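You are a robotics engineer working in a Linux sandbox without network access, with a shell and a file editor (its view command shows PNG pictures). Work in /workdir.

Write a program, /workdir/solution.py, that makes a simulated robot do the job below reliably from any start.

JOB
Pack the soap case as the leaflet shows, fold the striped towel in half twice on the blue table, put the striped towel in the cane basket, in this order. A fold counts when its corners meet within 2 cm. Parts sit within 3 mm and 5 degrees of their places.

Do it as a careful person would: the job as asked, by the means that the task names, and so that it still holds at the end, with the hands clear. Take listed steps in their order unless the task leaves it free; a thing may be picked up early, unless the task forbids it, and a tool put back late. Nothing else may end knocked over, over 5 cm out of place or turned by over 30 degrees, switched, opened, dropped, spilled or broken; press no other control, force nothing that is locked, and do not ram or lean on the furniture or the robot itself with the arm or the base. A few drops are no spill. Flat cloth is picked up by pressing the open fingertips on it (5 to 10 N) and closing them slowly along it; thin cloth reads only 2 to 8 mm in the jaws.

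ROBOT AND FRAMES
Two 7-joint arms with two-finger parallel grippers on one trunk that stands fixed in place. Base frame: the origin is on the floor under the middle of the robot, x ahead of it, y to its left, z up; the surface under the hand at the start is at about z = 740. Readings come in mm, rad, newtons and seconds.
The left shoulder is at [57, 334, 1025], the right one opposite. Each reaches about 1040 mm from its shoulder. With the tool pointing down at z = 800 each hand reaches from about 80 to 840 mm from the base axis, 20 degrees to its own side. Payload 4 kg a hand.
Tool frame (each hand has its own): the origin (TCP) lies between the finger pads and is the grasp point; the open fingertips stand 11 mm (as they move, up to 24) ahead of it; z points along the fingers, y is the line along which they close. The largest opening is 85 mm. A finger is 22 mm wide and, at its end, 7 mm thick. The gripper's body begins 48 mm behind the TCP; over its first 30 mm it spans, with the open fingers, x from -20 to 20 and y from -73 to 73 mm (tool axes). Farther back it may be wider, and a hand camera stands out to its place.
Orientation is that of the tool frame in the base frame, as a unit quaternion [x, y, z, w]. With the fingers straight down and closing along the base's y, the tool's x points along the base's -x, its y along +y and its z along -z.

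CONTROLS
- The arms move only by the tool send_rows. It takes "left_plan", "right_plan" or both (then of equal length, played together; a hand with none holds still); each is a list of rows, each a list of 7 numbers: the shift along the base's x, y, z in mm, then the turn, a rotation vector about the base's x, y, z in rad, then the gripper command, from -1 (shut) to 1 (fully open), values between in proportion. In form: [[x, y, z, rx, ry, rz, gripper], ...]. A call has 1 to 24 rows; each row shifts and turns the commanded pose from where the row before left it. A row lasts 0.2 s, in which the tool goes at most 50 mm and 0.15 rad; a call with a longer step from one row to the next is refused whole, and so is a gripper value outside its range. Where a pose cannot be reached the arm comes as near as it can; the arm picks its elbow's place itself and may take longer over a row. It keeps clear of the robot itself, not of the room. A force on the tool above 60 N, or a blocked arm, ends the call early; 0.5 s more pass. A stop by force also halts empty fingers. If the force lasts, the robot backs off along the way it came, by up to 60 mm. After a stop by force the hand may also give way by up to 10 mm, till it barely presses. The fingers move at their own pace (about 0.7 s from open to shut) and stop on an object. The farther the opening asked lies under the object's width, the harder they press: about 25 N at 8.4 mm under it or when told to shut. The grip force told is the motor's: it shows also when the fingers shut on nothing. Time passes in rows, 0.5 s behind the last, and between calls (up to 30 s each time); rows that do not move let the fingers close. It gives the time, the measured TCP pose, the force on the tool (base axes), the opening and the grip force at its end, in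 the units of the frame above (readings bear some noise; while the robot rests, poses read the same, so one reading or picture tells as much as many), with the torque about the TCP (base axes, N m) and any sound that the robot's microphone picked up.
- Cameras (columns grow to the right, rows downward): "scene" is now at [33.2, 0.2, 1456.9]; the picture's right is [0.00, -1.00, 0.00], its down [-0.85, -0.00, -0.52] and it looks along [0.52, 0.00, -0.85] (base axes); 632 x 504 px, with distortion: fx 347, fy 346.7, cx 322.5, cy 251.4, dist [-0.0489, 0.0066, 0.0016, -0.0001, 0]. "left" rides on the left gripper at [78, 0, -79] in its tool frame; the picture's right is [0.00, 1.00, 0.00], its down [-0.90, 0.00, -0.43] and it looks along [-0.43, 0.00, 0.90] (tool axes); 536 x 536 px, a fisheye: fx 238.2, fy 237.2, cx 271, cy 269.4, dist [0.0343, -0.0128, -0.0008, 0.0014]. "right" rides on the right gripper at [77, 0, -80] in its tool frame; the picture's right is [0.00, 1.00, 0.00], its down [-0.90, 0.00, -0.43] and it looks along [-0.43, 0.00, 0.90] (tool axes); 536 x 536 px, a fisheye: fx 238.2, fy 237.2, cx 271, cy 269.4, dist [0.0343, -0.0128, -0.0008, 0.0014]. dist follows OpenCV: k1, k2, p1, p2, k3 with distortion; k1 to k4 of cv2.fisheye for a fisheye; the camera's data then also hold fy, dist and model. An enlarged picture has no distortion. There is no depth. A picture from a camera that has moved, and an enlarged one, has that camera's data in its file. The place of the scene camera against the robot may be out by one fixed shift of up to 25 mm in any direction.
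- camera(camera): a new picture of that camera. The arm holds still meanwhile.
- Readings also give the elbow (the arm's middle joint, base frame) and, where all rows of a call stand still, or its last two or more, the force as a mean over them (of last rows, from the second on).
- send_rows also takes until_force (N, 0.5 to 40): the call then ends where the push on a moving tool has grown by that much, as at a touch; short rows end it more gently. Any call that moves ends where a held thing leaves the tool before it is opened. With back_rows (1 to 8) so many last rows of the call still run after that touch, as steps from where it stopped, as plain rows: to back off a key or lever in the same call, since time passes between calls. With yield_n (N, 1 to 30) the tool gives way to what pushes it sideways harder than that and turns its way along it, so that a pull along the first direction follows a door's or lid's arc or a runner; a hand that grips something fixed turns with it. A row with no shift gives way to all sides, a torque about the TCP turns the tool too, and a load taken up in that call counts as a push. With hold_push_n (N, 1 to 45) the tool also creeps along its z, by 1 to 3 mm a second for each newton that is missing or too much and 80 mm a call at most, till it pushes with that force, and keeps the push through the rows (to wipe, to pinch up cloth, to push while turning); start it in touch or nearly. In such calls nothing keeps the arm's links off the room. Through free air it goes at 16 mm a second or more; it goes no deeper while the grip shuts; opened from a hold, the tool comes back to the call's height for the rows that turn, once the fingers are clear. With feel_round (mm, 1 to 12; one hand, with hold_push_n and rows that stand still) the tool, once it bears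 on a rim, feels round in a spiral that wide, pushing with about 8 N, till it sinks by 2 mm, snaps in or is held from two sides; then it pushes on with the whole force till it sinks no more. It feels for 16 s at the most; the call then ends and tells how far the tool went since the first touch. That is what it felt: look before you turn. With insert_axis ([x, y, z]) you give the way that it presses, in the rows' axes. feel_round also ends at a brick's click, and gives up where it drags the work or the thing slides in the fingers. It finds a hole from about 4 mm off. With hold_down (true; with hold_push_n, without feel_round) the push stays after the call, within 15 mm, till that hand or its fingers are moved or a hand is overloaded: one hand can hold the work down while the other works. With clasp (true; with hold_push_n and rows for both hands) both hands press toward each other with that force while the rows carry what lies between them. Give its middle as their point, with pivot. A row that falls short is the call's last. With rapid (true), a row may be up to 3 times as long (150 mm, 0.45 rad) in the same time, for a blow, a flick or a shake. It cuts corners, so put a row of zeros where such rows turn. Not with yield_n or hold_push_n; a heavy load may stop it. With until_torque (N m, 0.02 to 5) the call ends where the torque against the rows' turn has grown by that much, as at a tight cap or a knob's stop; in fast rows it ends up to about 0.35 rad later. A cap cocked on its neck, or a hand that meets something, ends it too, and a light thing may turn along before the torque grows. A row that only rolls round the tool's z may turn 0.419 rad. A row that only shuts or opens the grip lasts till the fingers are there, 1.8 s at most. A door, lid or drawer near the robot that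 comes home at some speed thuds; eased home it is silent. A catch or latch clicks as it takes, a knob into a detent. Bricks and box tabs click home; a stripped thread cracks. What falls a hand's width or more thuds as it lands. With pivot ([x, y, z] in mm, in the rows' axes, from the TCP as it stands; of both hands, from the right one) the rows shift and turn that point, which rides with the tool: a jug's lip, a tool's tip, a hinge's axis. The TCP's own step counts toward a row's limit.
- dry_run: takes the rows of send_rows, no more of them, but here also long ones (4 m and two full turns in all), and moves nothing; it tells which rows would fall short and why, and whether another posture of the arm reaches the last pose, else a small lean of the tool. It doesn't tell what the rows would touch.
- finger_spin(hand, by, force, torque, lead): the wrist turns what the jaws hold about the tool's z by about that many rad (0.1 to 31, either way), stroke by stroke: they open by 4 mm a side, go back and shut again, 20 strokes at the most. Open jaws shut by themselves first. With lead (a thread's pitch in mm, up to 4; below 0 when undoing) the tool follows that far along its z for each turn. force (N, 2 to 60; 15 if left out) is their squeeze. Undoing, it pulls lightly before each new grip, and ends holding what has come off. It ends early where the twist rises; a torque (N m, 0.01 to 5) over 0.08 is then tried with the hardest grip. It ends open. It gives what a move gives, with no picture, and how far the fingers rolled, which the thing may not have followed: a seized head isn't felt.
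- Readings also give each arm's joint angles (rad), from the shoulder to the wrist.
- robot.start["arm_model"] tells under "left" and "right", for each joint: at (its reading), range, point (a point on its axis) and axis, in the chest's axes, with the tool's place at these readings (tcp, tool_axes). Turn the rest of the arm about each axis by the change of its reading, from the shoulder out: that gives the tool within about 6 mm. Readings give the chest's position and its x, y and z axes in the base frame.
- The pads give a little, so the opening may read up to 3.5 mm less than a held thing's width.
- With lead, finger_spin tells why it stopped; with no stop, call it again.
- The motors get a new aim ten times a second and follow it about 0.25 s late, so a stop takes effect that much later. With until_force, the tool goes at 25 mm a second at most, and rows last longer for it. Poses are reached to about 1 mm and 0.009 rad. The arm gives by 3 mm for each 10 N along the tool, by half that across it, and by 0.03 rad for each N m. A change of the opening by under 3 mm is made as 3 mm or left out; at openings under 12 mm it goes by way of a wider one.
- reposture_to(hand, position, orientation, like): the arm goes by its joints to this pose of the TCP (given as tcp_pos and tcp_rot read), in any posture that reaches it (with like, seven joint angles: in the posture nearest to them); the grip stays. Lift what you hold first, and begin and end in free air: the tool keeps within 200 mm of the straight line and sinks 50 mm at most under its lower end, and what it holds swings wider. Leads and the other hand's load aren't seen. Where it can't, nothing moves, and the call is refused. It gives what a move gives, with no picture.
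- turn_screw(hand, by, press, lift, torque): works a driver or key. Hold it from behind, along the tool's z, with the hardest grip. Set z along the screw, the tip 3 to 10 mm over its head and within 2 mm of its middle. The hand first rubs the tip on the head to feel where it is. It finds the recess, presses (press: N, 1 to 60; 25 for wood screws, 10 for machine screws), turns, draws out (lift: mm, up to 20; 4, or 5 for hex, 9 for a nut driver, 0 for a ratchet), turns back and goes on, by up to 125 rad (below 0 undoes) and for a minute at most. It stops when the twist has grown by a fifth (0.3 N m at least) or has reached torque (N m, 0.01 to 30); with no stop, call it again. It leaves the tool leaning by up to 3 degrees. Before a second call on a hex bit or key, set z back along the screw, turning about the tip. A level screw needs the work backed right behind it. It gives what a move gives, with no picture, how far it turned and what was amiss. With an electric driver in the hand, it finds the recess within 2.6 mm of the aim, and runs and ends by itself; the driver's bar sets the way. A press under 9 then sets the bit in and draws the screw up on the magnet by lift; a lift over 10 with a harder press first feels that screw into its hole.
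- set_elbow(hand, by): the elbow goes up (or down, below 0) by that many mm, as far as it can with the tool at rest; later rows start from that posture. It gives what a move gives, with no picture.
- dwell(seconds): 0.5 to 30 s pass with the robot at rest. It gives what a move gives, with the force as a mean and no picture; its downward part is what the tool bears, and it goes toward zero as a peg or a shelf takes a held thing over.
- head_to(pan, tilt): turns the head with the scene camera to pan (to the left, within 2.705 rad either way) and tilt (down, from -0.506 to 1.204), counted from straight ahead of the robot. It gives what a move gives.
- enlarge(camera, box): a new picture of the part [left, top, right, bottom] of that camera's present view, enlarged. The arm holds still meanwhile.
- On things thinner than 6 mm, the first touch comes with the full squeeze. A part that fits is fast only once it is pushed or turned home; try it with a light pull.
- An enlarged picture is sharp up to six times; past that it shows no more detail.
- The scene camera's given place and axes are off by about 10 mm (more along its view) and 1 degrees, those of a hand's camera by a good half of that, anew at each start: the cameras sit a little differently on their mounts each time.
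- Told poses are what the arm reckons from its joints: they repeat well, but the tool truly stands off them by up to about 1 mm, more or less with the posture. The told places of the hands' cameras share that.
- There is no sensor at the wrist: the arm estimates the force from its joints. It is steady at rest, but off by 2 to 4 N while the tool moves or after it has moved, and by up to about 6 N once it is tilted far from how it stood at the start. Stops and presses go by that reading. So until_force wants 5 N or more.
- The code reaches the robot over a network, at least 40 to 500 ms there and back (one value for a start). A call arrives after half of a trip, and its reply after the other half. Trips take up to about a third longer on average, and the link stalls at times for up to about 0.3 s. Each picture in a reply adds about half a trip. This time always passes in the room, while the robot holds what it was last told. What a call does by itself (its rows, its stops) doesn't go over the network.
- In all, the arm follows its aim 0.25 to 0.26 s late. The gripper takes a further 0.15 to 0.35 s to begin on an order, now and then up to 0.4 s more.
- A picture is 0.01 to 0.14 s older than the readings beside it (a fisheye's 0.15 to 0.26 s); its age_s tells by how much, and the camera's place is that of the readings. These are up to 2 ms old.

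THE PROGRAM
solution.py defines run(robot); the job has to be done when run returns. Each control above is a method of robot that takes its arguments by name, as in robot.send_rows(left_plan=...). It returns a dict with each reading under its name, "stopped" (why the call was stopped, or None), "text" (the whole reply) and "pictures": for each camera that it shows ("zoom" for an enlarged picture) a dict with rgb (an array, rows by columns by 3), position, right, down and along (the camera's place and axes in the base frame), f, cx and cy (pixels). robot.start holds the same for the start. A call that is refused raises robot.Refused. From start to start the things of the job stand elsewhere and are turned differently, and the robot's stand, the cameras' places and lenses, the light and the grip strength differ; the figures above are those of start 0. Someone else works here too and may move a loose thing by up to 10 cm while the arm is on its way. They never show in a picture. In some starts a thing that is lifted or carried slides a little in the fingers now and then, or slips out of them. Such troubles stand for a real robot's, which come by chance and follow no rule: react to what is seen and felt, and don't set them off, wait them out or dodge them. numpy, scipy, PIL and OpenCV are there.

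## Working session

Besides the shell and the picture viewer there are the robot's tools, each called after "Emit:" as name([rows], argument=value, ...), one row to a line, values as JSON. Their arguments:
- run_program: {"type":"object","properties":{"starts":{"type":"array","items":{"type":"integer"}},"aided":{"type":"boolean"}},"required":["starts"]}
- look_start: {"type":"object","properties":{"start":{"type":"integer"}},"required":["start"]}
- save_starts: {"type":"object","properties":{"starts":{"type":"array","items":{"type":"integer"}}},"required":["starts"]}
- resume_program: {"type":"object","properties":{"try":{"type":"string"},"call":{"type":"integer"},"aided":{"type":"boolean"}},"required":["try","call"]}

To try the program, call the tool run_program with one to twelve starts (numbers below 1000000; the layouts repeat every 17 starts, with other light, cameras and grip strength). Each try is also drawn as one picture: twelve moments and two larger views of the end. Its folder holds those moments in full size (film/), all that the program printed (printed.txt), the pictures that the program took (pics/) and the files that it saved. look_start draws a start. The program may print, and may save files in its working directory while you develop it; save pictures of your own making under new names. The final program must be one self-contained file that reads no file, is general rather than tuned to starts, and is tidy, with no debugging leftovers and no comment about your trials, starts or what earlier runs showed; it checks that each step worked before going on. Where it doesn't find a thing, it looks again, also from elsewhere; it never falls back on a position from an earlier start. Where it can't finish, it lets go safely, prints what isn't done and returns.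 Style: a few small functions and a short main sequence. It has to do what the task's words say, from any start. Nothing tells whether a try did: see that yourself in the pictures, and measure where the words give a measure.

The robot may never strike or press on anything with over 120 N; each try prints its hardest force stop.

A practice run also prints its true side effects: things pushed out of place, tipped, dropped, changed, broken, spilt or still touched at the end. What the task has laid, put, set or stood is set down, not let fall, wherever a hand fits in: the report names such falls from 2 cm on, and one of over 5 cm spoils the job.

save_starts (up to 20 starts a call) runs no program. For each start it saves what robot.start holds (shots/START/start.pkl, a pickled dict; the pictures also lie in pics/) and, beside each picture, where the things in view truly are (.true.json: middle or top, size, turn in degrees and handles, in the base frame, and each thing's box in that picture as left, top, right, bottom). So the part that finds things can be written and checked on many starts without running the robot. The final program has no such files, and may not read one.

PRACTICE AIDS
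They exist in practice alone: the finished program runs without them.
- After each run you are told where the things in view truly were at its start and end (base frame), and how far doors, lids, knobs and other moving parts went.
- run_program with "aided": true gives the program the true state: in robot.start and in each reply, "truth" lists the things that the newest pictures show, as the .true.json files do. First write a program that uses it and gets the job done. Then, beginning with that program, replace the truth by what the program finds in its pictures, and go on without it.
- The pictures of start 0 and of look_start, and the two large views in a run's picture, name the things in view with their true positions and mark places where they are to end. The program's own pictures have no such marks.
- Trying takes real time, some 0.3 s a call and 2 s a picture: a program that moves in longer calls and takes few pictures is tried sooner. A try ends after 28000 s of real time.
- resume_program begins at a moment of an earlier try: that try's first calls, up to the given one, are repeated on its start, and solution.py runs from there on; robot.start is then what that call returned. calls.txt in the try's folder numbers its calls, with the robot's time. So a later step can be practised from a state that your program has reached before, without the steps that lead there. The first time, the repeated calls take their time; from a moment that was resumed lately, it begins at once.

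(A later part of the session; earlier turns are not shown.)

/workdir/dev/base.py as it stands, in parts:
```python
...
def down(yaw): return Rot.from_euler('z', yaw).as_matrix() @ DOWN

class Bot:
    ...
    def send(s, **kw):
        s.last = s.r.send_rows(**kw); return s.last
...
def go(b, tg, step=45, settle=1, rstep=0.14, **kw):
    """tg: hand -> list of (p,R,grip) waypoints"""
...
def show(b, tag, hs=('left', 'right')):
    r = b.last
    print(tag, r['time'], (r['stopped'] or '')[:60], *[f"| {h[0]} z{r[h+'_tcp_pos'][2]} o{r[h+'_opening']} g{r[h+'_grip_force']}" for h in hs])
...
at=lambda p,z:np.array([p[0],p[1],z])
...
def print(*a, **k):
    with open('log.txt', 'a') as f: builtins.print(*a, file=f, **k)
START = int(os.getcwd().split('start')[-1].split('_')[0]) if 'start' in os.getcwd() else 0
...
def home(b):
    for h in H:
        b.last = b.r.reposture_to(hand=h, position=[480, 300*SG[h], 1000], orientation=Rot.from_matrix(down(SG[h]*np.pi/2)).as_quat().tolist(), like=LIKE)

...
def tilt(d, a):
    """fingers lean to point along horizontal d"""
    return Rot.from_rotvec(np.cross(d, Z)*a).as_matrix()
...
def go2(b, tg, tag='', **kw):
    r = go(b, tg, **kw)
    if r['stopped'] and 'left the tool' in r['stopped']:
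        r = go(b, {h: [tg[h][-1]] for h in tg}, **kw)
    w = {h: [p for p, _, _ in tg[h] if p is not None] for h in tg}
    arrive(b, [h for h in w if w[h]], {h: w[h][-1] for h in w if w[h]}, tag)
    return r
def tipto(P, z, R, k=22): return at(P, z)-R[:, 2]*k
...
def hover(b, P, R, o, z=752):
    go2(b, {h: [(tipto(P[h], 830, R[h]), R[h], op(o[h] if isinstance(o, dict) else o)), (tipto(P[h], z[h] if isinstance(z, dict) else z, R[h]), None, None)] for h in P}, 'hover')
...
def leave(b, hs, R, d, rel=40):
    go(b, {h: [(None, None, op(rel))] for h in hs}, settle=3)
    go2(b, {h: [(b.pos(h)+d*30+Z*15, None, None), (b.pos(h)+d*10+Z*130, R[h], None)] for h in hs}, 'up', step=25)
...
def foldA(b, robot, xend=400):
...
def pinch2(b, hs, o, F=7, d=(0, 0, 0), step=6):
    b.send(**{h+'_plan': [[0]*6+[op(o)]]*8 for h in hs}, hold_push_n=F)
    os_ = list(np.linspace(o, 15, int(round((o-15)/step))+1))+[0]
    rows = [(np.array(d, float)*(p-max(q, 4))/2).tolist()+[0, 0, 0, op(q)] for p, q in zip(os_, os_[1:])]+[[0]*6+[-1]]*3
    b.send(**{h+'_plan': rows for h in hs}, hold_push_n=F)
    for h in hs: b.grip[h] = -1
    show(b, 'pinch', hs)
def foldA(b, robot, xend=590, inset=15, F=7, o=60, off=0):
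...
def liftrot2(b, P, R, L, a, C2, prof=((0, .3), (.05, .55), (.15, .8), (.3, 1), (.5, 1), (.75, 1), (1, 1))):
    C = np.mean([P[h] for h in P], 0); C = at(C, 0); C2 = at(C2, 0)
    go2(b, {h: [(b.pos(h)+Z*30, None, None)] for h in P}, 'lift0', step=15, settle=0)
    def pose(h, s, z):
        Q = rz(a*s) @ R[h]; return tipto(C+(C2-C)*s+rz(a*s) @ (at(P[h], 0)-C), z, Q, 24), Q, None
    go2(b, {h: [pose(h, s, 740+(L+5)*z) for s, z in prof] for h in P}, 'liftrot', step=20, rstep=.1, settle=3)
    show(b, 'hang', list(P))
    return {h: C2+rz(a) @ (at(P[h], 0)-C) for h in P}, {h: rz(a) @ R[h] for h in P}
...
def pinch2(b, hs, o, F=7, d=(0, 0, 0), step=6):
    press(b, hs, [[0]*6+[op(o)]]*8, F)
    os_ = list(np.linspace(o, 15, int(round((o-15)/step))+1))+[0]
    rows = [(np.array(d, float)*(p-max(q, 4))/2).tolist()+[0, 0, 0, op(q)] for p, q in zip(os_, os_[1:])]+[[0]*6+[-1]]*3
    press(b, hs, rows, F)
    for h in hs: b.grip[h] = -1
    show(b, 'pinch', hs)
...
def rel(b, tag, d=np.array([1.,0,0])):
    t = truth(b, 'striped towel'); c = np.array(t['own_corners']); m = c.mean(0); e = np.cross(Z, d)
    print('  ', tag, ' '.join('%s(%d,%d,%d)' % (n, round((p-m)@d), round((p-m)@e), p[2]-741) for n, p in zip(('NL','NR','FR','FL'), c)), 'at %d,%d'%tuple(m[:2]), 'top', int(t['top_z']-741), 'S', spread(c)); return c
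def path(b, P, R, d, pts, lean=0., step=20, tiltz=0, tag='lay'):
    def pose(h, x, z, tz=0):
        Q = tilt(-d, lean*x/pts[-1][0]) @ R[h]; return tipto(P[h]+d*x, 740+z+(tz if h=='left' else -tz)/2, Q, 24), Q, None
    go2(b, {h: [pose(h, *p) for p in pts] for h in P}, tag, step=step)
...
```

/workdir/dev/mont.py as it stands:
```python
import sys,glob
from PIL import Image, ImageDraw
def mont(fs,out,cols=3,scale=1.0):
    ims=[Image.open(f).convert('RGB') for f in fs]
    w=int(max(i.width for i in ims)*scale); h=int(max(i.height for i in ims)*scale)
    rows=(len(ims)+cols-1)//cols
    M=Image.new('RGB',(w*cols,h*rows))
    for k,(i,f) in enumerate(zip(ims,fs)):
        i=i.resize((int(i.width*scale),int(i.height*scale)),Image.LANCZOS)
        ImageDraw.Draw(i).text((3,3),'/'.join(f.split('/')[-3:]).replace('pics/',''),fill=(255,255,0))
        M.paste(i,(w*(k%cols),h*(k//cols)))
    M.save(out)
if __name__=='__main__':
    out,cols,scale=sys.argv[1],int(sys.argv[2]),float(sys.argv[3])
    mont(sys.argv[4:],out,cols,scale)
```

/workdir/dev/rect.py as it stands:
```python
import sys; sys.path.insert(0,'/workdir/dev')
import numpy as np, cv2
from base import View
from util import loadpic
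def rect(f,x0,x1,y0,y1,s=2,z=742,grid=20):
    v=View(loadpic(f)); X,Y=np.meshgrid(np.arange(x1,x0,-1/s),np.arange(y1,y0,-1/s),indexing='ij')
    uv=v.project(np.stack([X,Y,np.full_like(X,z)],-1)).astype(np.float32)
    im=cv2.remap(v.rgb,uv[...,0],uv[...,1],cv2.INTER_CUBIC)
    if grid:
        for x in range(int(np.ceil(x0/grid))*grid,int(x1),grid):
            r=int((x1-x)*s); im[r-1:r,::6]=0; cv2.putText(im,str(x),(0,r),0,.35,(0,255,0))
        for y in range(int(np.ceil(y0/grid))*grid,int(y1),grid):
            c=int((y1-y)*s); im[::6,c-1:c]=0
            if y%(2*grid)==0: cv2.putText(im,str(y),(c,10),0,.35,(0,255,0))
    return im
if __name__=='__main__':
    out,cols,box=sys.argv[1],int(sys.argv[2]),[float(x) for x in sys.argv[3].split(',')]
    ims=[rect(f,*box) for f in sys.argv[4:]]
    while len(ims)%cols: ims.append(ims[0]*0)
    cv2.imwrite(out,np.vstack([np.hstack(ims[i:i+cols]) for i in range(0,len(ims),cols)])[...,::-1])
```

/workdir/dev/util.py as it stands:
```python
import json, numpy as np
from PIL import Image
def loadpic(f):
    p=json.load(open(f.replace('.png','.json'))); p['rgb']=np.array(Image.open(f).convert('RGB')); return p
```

View /workdir/my/a.png

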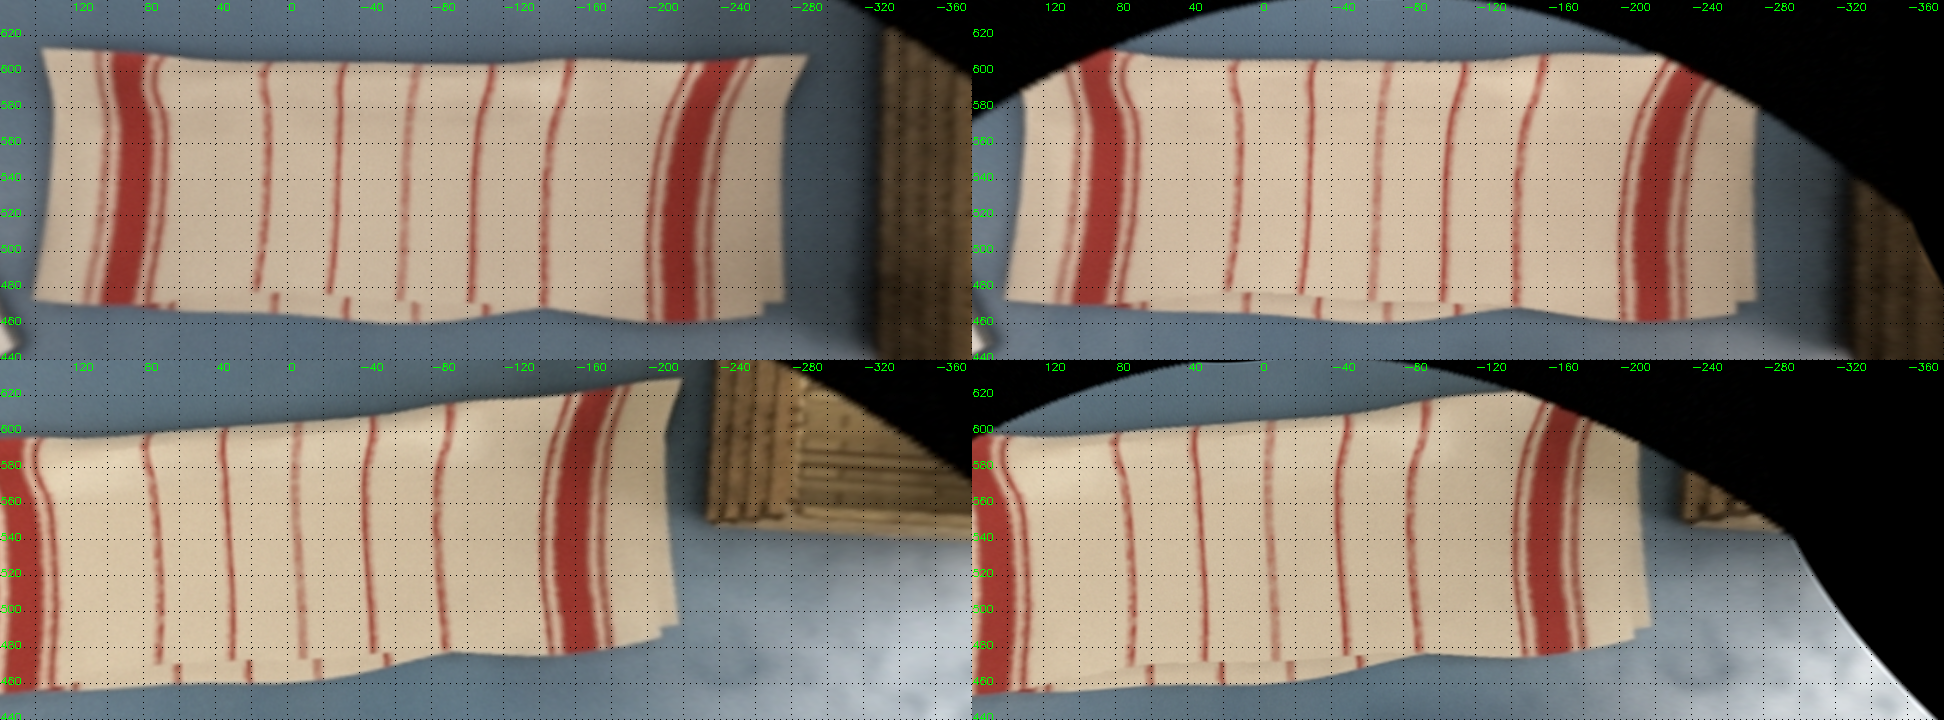

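```bash
cd /workdir
cat >> dev/base.py <<'EOF'
def firm(b, hs):
    for k in range(3):
        if all(b.last[h+'_grip_force'] > 14 for h in hs): break
        b.send(**{h+'_plan': [[0, 0, 1, 0, 0, 0, -1]]+[[0]*6+[-1]]*4 for h in hs}); show(b, 'firm', hs)
def hangB(b, robot, c, ex, ey, yaw, gap=1.5, lh=0., o=44, F=7, oh=0, tx=122, ot=-6, lt=.2, seq=0, ow=50):
    M=c.mean(0); Nh=(c[0]+c[1])/2+ex*3.5; Fs=(c[2]+c[3])/2+ey*2.5
    A=ex*(Nh@ex-gap-11)+ey*(Fs@ey+oh)
    R={'left':tilt(ex,lh)@down(yaw+np.pi-.06),'right':tilt(-ex,lt)@down(yaw-np.pi)}
    P={'left':A,'right':M+ex*tx+ey*ot}
    go(b,{'left':[(at(P['left']+ey*130,880),down(yaw+2.4),None),(None,R['left'],None)],'right':[(at(P['right']-ey*130,880),down(yaw-2.4),None),(None,R['right'],None)]})
    if seq==0:
        hover(b,P,R,o); pinch2(b,H,o,F)
    else:
        hover(b,P,R,{'left':o,'right':ow},{'left':752,'right':790}); pinch2(b,['left'],o,F)
        go2(b,{'right':[(tipto(P['right'],752,R['right']),None,None)]}); pinch2(b,['right'],ow,F)
    firm(b,H); robot.camera(camera='left')
    P,R=liftrot2(b,P,R,200,-np.pi/2-yaw,[420,-30]); rel(b,'hang2'); robot.camera(camera='left')
    return P,R
EOF
cat > dev/e3.py <<'EOF'
def main(robot):
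    b=Bot(robot); home(b); V=START//17%12
    v=[dict(),dict(lh=-.04,o=50),dict(seq=1),dict(gap=3.5,oh=2),dict(gap=0,o=40),dict(seq=1,lh=-.04,gap=2.5,o=48,F=9)][V%6]
    print('V',V,v)
    c,ex,ey,yaw=foldA(b,robot,590)
    P,R=hangB(b,robot,c,ex,ey,yaw,**v); X=np.array([1.,0,0])
    path(b,P,R,X,[(-95,205),(-95,120),(170,60),(220,11)],.2); rel(b,'laid')
    leave(b,H,R,X); c=rel(b,'FOLD2'); robot.camera(camera='left')
EOF
cat dev/base.py dev/e3.py > solution.py
```

```text
(no output)
```

Emit:
run_program(starts=[220,237,254,271,288,305], aided=true)

```text
start 220: the program ran to its end; ended at 77 s after 28 calls; force stops 0; side effects: none; picture: runs/028_start220/film.png
truly, at the start (base frame, mm): copper soap case middle [591.0, 302.0, 756.0], turned -89.0 degrees; soap strainer middle [437.0, 235.0, 761.0], turned 119.0 degrees; laurel soap middle [458.0, 397.0, 757.0], turned 101.0 degrees; rose soap middle [537.0, 437.0, 757.0], turned 123.0 degrees; pumice stone middle [455.0, 482.0, 757.0], turned 86.0 degrees; henna pot middle [618.0, 509.0, 757.0], turned -173.0 degrees; copper case lid middle [708.0, 364.0, 769.0], turned -80.0 degrees; striped towel middle [587.0, -70.0, 741.0], its own corners [[445.0, 140.0, 741.0], [443.0, -262.0, 741.0], [720.0, -273.0, 741.0], [722.0, 127.0, 741.0]], 100% lying open; blue table top [700.0, -20.0, 740.0], turned -90.0 degrees; hamam basket top [577.0, -427.0, 745.0], turned -91.0 degrees; leaflet middle [920.0, 177.0, 873.0], turned -94.0 degrees
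truly, at the end (base frame, mm): copper soap case middle [591.0, 302.0, 756.0], turned -89.0 degrees; soap strainer middle [437.0, 235.0, 761.0], turned 119.0 degrees; laurel soap middle [458.0, 397.0, 757.0], turned 101.0 degrees; pumice stone middle [455.0, 482.0, 757.0], turned 86.0 degrees; copper case lid middle [708.0, 364.0, 769.0], turned -80.0 degrees; striped towel middle [561.0, -39.0, 749.0], its own corners [[467.0, 17.0, 741.0], [460.0, 20.0, 744.0], [458.0, 25.0, 741.0], [463.0, 2.0, 742.0]], 26% lying open; blue table top [700.0, -20.0, 740.0], turned -90.0 degrees; leaflet middle [920.0, 177.0, 873.0], turned -94.0 degrees

start 237: the program ran to its end; ended at 83 s after 31 calls; force stops 0; side effects: none; picture: runs/028_start237/film.png
truly, at the start (base frame, mm): copper soap case middle [591.0, 302.0, 756.0], turned -89.0 degrees; soap strainer middle [437.0, 235.0, 761.0], turned 119.0 degrees; laurel soap middle [458.0, 397.0, 757.0], turned 101.0 degrees; rose soap middle [537.0, 437.0, 757.0], turned 123.0 degrees; pumice stone middle [455.0, 482.0, 757.0], turned 86.0 degrees; henna pot middle [618.0, 509.0, 757.0], turned -173.0 degrees; copper case lid middle [708.0, 364.0, 769.0], turned -80.0 degrees; striped towel middle [587.0, -70.0, 741.0], its own corners [[445.0, 140.0, 741.0], [443.0, -262.0, 741.0], [720.0, -273.0, 741.0], [722.0, 127.0, 741.0]], 100% lying open; blue table top [700.0, -20.0, 740.0], turned -90.0 degrees; hamam basket top [577.0, -427.0, 745.0], turned -91.0 degrees; cane basket middle [577.0, -427.0, 760.0], turned -91.0 degrees
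truly, at the end (base frame, mm): copper soap case middle [591.0, 302.0, 756.0], turned -89.0 degrees; soap strainer middle [437.0, 235.0, 761.0], turned 119.0 degrees; laurel soap middle [458.0, 397.0, 757.0], turned 101.0 degrees; pumice stone middle [455.0, 482.0, 757.0], turned 86.0 degrees; copper case lid middle [708.0, 364.0, 769.0], turned -80.0 degrees; striped towel middle [561.0, -41.0, 745.0], its own corners [[465.0, 32.0, 741.0], [461.0, 12.0, 745.0], [460.0, 16.0, 743.0], [463.0, 10.0, 742.0]], 28% lying open; blue table top [700.0, -20.0, 740.0], turned -90.0 degrees; leaflet middle [920.0, 177.0, 873.0], turned -94.0 degrees

start 254: the program ran to its end; ended at 79 s after 31 calls; force stops 0; side effects: none; picture: runs/028_start254/film.png
truly, at the start (base frame, mm): copper soap case middle [591.0, 302.0, 756.0], turned -89.0 degrees; soap strainer middle [437.0, 235.0, 761.0], turned 119.0 degrees; laurel soap middle [458.0, 396.0, 757.0], turned 101.0 degrees; rose soap middle [537.0, 437.0, 757.0], turned 122.0 degrees; pumice stone middle [455.0, 482.0, 757.0], turned 86.0 degrees; henna pot middle [618.0, 509.0, 757.0], turned -173.0 degrees; copper case lid middle [708.0, 363.0, 769.0], turned -80.0 degrees; striped towel middle [586.0, -70.0, 741.0], its own corners [[445.0, 139.0, 741.0], [443.0, -262.0, 741.0], [720.0, -274.0, 741.0], [722.0, 127.0, 741.0]], 100% lying open; blue table top [700.0, -20.0, 740.0], turned -90.0 degrees; hamam basket top [576.0, -428.0, 745.0], turned -91.0 degrees
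truly, at the end (base frame, mm): copper soap case middle [591.0, 302.0, 756.0], turned -89.0 degrees; soap strainer middle [437.0, 235.0, 761.0], turned 119.0 degrees; laurel soap middle [458.0, 396.0, 757.0], turned 101.0 degrees; pumice stone middle [455.0, 482.0, 757.0], turned 86.0 degrees; copper case lid middle [708.0, 363.0, 769.0], turned -80.0 degrees; striped towel middle [562.0, -41.0, 749.0], its own corners [[466.0, 4.0, 741.0], [461.0, 18.0, 743.0], [458.0, 25.0, 741.0], [465.0, 0.0, 742.0]], 26% lying open; blue table top [700.0, -20.0, 740.0], turned -90.0 degrees; leaflet middle [920.0, 176.0, 873.0], turned -94.0 degrees

start 271: the program ran to its end; ended at 73 s after 31 calls; force stops 0; side effects: none; picture: runs/028_start271/film.png
truly, at the start (base frame, mm): copper soap case middle [591.0, 302.0, 756.0], turned -89.0 degrees; soap strainer middle [437.0, 235.0, 761.0], turned 119.0 degrees; laurel soap middle [458.0, 396.0, 757.0], turned 101.0 degrees; rose soap middle [537.0, 437.0, 757.0], turned 122.0 degrees; pumice stone middle [455.0, 482.0, 757.0], turned 86.0 degrees; henna pot middle [618.0, 509.0, 757.0], turned -173.0 degrees; copper case lid middle [708.0, 363.0, 769.0], turned -80.0 degrees; striped towel middle [586.0, -70.0, 741.0], its own corners [[445.0, 139.0, 741.0], [443.0, -262.0, 741.0], [720.0, -274.0, 741.0], [722.0, 127.0, 741.0]], 100% lying open; blue table top [700.0, -20.0, 740.0], turned -90.0 degrees; hamam basket top [576.0, -428.0, 745.0], turned -91.0 degrees
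truly, at the end (base frame, mm): copper soap case middle [591.0, 302.0, 756.0], turned -89.0 degrees; soap strainer middle [437.0, 235.0, 761.0], turned 119.0 degrees; laurel soap middle [458.0, 396.0, 757.0], turned 101.0 degrees; pumice stone middle [455.0, 482.0, 757.0], turned 86.0 degrees; copper case lid middle [708.0, 363.0, 769.0], turned -80.0 degrees; striped towel middle [555.0, -36.0, 745.0], its own corners [[462.0, 43.0, 741.0], [458.0, 21.0, 746.0], [456.0, 24.0, 744.0], [461.0, 24.0, 742.0]], 29% lying open; blue table top [700.0, -20.0, 740.0], turned -90.0 degrees; leaflet middle [920.0, 176.0, 873.0], turned -94.0 degrees

start 288: the program ran to its end; ended at 72 s after 28 calls; force stops 0; side effects: none; picture: runs/028_start288/film.png
truly, at the start (base frame, mm): copper soap case middle [591.0, 302.0, 756.0], turned -89.0 degrees; soap strainer middle [437.0, 235.0, 761.0], turned 119.0 degrees; laurel soap middle [458.0, 396.0, 757.0], turned 101.0 degrees; rose soap middle [537.0, 437.0, 757.0], turned 122.0 degrees; pumice stone middle [455.0, 482.0, 757.0], turned 86.0 degrees; henna pot middle [618.0, 509.0, 757.0], turned -173.0 degrees; copper case lid middle [708.0, 363.0, 769.0], turned -80.0 degrees; striped towel middle [586.0, -70.0, 741.0], its own corners [[445.0, 139.0, 741.0], [443.0, -262.0, 741.0], [720.0, -274.0, 741.0], [722.0, 127.0, 741.0]], 100% lying open; blue table top [700.0, -20.0, 740.0], turned -90.0 degrees; hamam basket top [576.0, -428.0, 745.0], turned -91.0 degrees
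truly, at the end (base frame, mm): copper soap case middle [591.0, 302.0, 756.0], turned -89.0 degrees; soap strainer middle [437.0, 235.0, 761.0], turned 119.0 degrees; laurel soap middle [458.0, 396.0, 757.0], turned 101.0 degrees; pumice stone middle [455.0, 482.0, 757.0], turned 86.0 degrees; copper case lid middle [708.0, 363.0, 769.0], turned -80.0 degrees; striped towel middle [542.0, -77.0, 753.0], its own corners [[445.0, -54.0, 741.0], [465.0, 14.0, 741.0], [418.0, -131.0, 743.0], [431.0, -89.0, 741.0]], 29% lying open; blue table top [700.0, -20.0, 740.0], turned -90.0 degrees; leaflet middle [920.0, 176.0, 873.0], turned -94.0 degrees

start 305: the program ran to its end; ended at 98 s after 34 calls; force stops 0; side effects: none; picture: runs/028_start305/film.png
truly, at the start (base frame, mm): copper soap case middle [591.0, 302.0, 756.0], turned -89.0 degrees; soap strainer middle [437.0, 235.0, 761.0], turned 119.0 degrees; laurel soap middle [458.0, 396.0, 757.0], turned 101.0 degrees; rose soap middle [537.0, 437.0, 757.0], turned 122.0 degrees; pumice stone middle [455.0, 482.0, 757.0], turned 86.0 degrees; henna pot middle [618.0, 509.0, 757.0], turned -173.0 degrees; copper case lid middle [708.0, 363.0, 769.0], turned -80.0 degrees; striped towel middle [586.0, -70.0, 741.0], its own corners [[445.0, 139.0, 741.0], [443.0, -262.0, 741.0], [720.0, -274.0, 741.0], [722.0, 127.0, 741.0]], 100% lying open; blue table top [700.0, -20.0, 740.0], turned -90.0 degrees; hamam basket top [576.0, -428.0, 745.0], turned -91.0 degrees
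truly, at the end (base frame, mm): copper soap case middle [591.0, 302.0, 756.0], turned -89.0 degrees; soap strainer middle [437.0, 235.0, 761.0], turned 119.0 degrees; laurel soap middle [458.0, 396.0, 757.0], turned 101.0 degrees; pumice stone middle [455.0, 482.0, 757.0], turned 86.0 degrees; copper case lid middle [708.0, 363.0, 769.0], turned -80.0 degrees; striped towel middle [565.0, -42.0, 750.0], its own corners [[465.0, -3.0, 741.0], [462.0, 15.0, 743.0], [457.0, 17.0, 741.0], [465.0, -4.0, 742.0]], 26% lying open; blue table top [700.0, -20.0, 740.0], turned -90.0 degrees; leaflet middle [920.0, 176.0, 873.0], turned -94.0 degrees
```

```bash
cd /workdir && for f in runs/028*/log.txt; do sed -n '1p;5,$p' $f; done; python3 dev/mont.py my/a.png 6 0.55 $(for k in 1 2 3; do for d in runs/028*; do ls $d/pics/*_left.png | grep -v /000 | sed -n ${k}p; done; done)
```

```text
V 0 {}
pinch 54.2  | l z766.1 o2.4 g22.3 | r z766.5 o2.4 g21.2
hang 62.1  | l z969.1 o2.4 g23.3 | r z968.0 o2.0 g21.4
   hang2 NL(6,3,22) NR(-11,-4,26) FR(2,0,18) FL(4,0,21) at 421,15 top 224 S 19
   laid NL(5,0,0) NR(-2,4,2) FR(-4,10,0) FL(2,-14,1) at 462,15 top 31 S 25
   SHORT up left 118 [670.3  38.  786.9] [0.403, 1.478, -0.403, 0.024, 0.316, 1.82, 1.21]
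V 1 {'lh': -0.04, 'o': 50}
pinch 55.9  | l z766.2 o4.4 g4.1 | r z765.7 o4.4 g4.1
firm 57.5  | l z766.2 o4.4 g4.4 | r z765.8 o4.4 g3.7
firm 59.1  | l z766.3 o4.1 g3.5 | r z765.8 o4.4 g3.6
firm 60.7  | l z766.0 o2.0 g35.7 | r z766.0 o4.4 g3.7
hang 68.3  | l z968.2 o2.0 g36.0 | r z968.2 o3.1 g35.8
   hang2 NL(10,10,21) NR(-8,-2,26) FR(-6,-2,20) FL(6,-6,20) at 417,26 top 222 S 23
   laid NL(3,15,0) NR(-2,-6,4) FR(-2,-1,2) FL(1,-7,1) at 461,17 top 29 S 22
   SHORT up left 119 [666.   36.4 785.2] [0.422, 1.478, -0.466, 0.037, 0.414, 1.822, 1.183]
V 2 {'seq': 1}
pinch 49.7  | l z765.5 o2.4 g28.0
pinch 58.0  | r z766.7 o2.0 g28.0
hang 65.5  | l z968.9 o2.4 g27.4 | r z968.6 o2.0 g27.8
   hang2 NL(12,2,22) NR(-15,-8,26) FR(-5,4,20) FL(7,2,22) at 418,14 top 226 S 29
   laid NL(4,-8,0) NR(-2,6,2) FR(-5,14,0) FL(3,-12,1) at 462,11 top 34 S 27
   SHORT up left 118 [669.7  37.3 787.2] [0.407, 1.475, -0.377, 0.033, 0.297, 1.819, 1.201]
V 3 {'gap': 3.5, 'oh': 2}
pinch 48.1  | l z765.4 o1.9 g34.0 | r z766.6 o4.5 g6.6
firm 49.6  | l z765.4 o1.9 g34.7 | r z766.6 o4.5 g7.1
firm 51.2  | l z765.5 o1.9 g33.8 | r z766.7 o4.5 g6.8
firm 52.8  | l z765.7 o1.9 g34.1 | r z766.7 o4.5 g6.6
hang 60.1  | l z969.0 o1.9 g34.5 | r z968.3 o4.5 g6.7
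   hang2 NL(8,13,22) NR(-6,-4,26) FR(-4,-5,18) FL(3,-3,21) at 422,27 top 223 S 22
   laid NL(3,15,0) NR(-2,-7,5) FR(-3,-4,3) FL(2,-4,1) at 459,28 top 29 S 23
   SHORT up left 119 [671.   39.3 786.7] [0.401, 1.473, -0.4, 0.037, 0.314, 1.815, 1.206]
V 4 {'gap': 0, 'o': 40}
pinch 51.3  | l z765.9 o0.0 g27.8 | r z767.0 o2.2 g33.7
hang 58.8  | l z969.2 o0.0 g27.2 | r z968.3 o2.2 g33.8
   hang2 NL(16,6,0) NR(-30,53,5) FR(4,-57,0) FL(10,-2,0) at 437,-83 top 220 S 115
   laid NL(6,10,0) NR(24,78,0) FR(-22,-63,4) FL(-8,-26,0) at 442,-66 top 35 S 148
   SHORT up left 117 [671.7  36.5 788.6] [0.405, 1.468, -0.386, 0.044, 0.305, 1.806, 1.196]
V 5 {'seq': 1, 'lh': -0.04, 'gap': 2.5, 'o': 48, 'F': 9}
pinch 57.5  | l z765.8 o6.5 g2.5
pinch 69.1  | r z766.6 o6.8 g3.7
firm 70.7  | l z765.8 o2.4 g27.5 | r z766.6 o6.5 g3.7
firm 72.3  | l z765.9 o2.4 g27.6 | r z766.6 o6.5 g3.0
firm 74.0  | l z765.9 o1.9 g26.9 | r z766.6 o6.5 g3.1
hang 82.7  | l z969.7 o1.9 g26.9 | r z969.2 o1.9 g29.5
   hang2 NL(11,0,20) NR(-11,0,30) FR(-10,2,19) FL(9,-4,22) at 417,13 top 226 S 24
   laid NL(2,-9,0) NR(0,9,2) FR(-5,11,0) FL(3,-10,1) at 462,6 top 33 S 22
   SHORT up left 120 [665.9  38.1 784.9] [0.424, 1.484, -0.377, 0.019, 0.33, 1.834, 1.192]
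```

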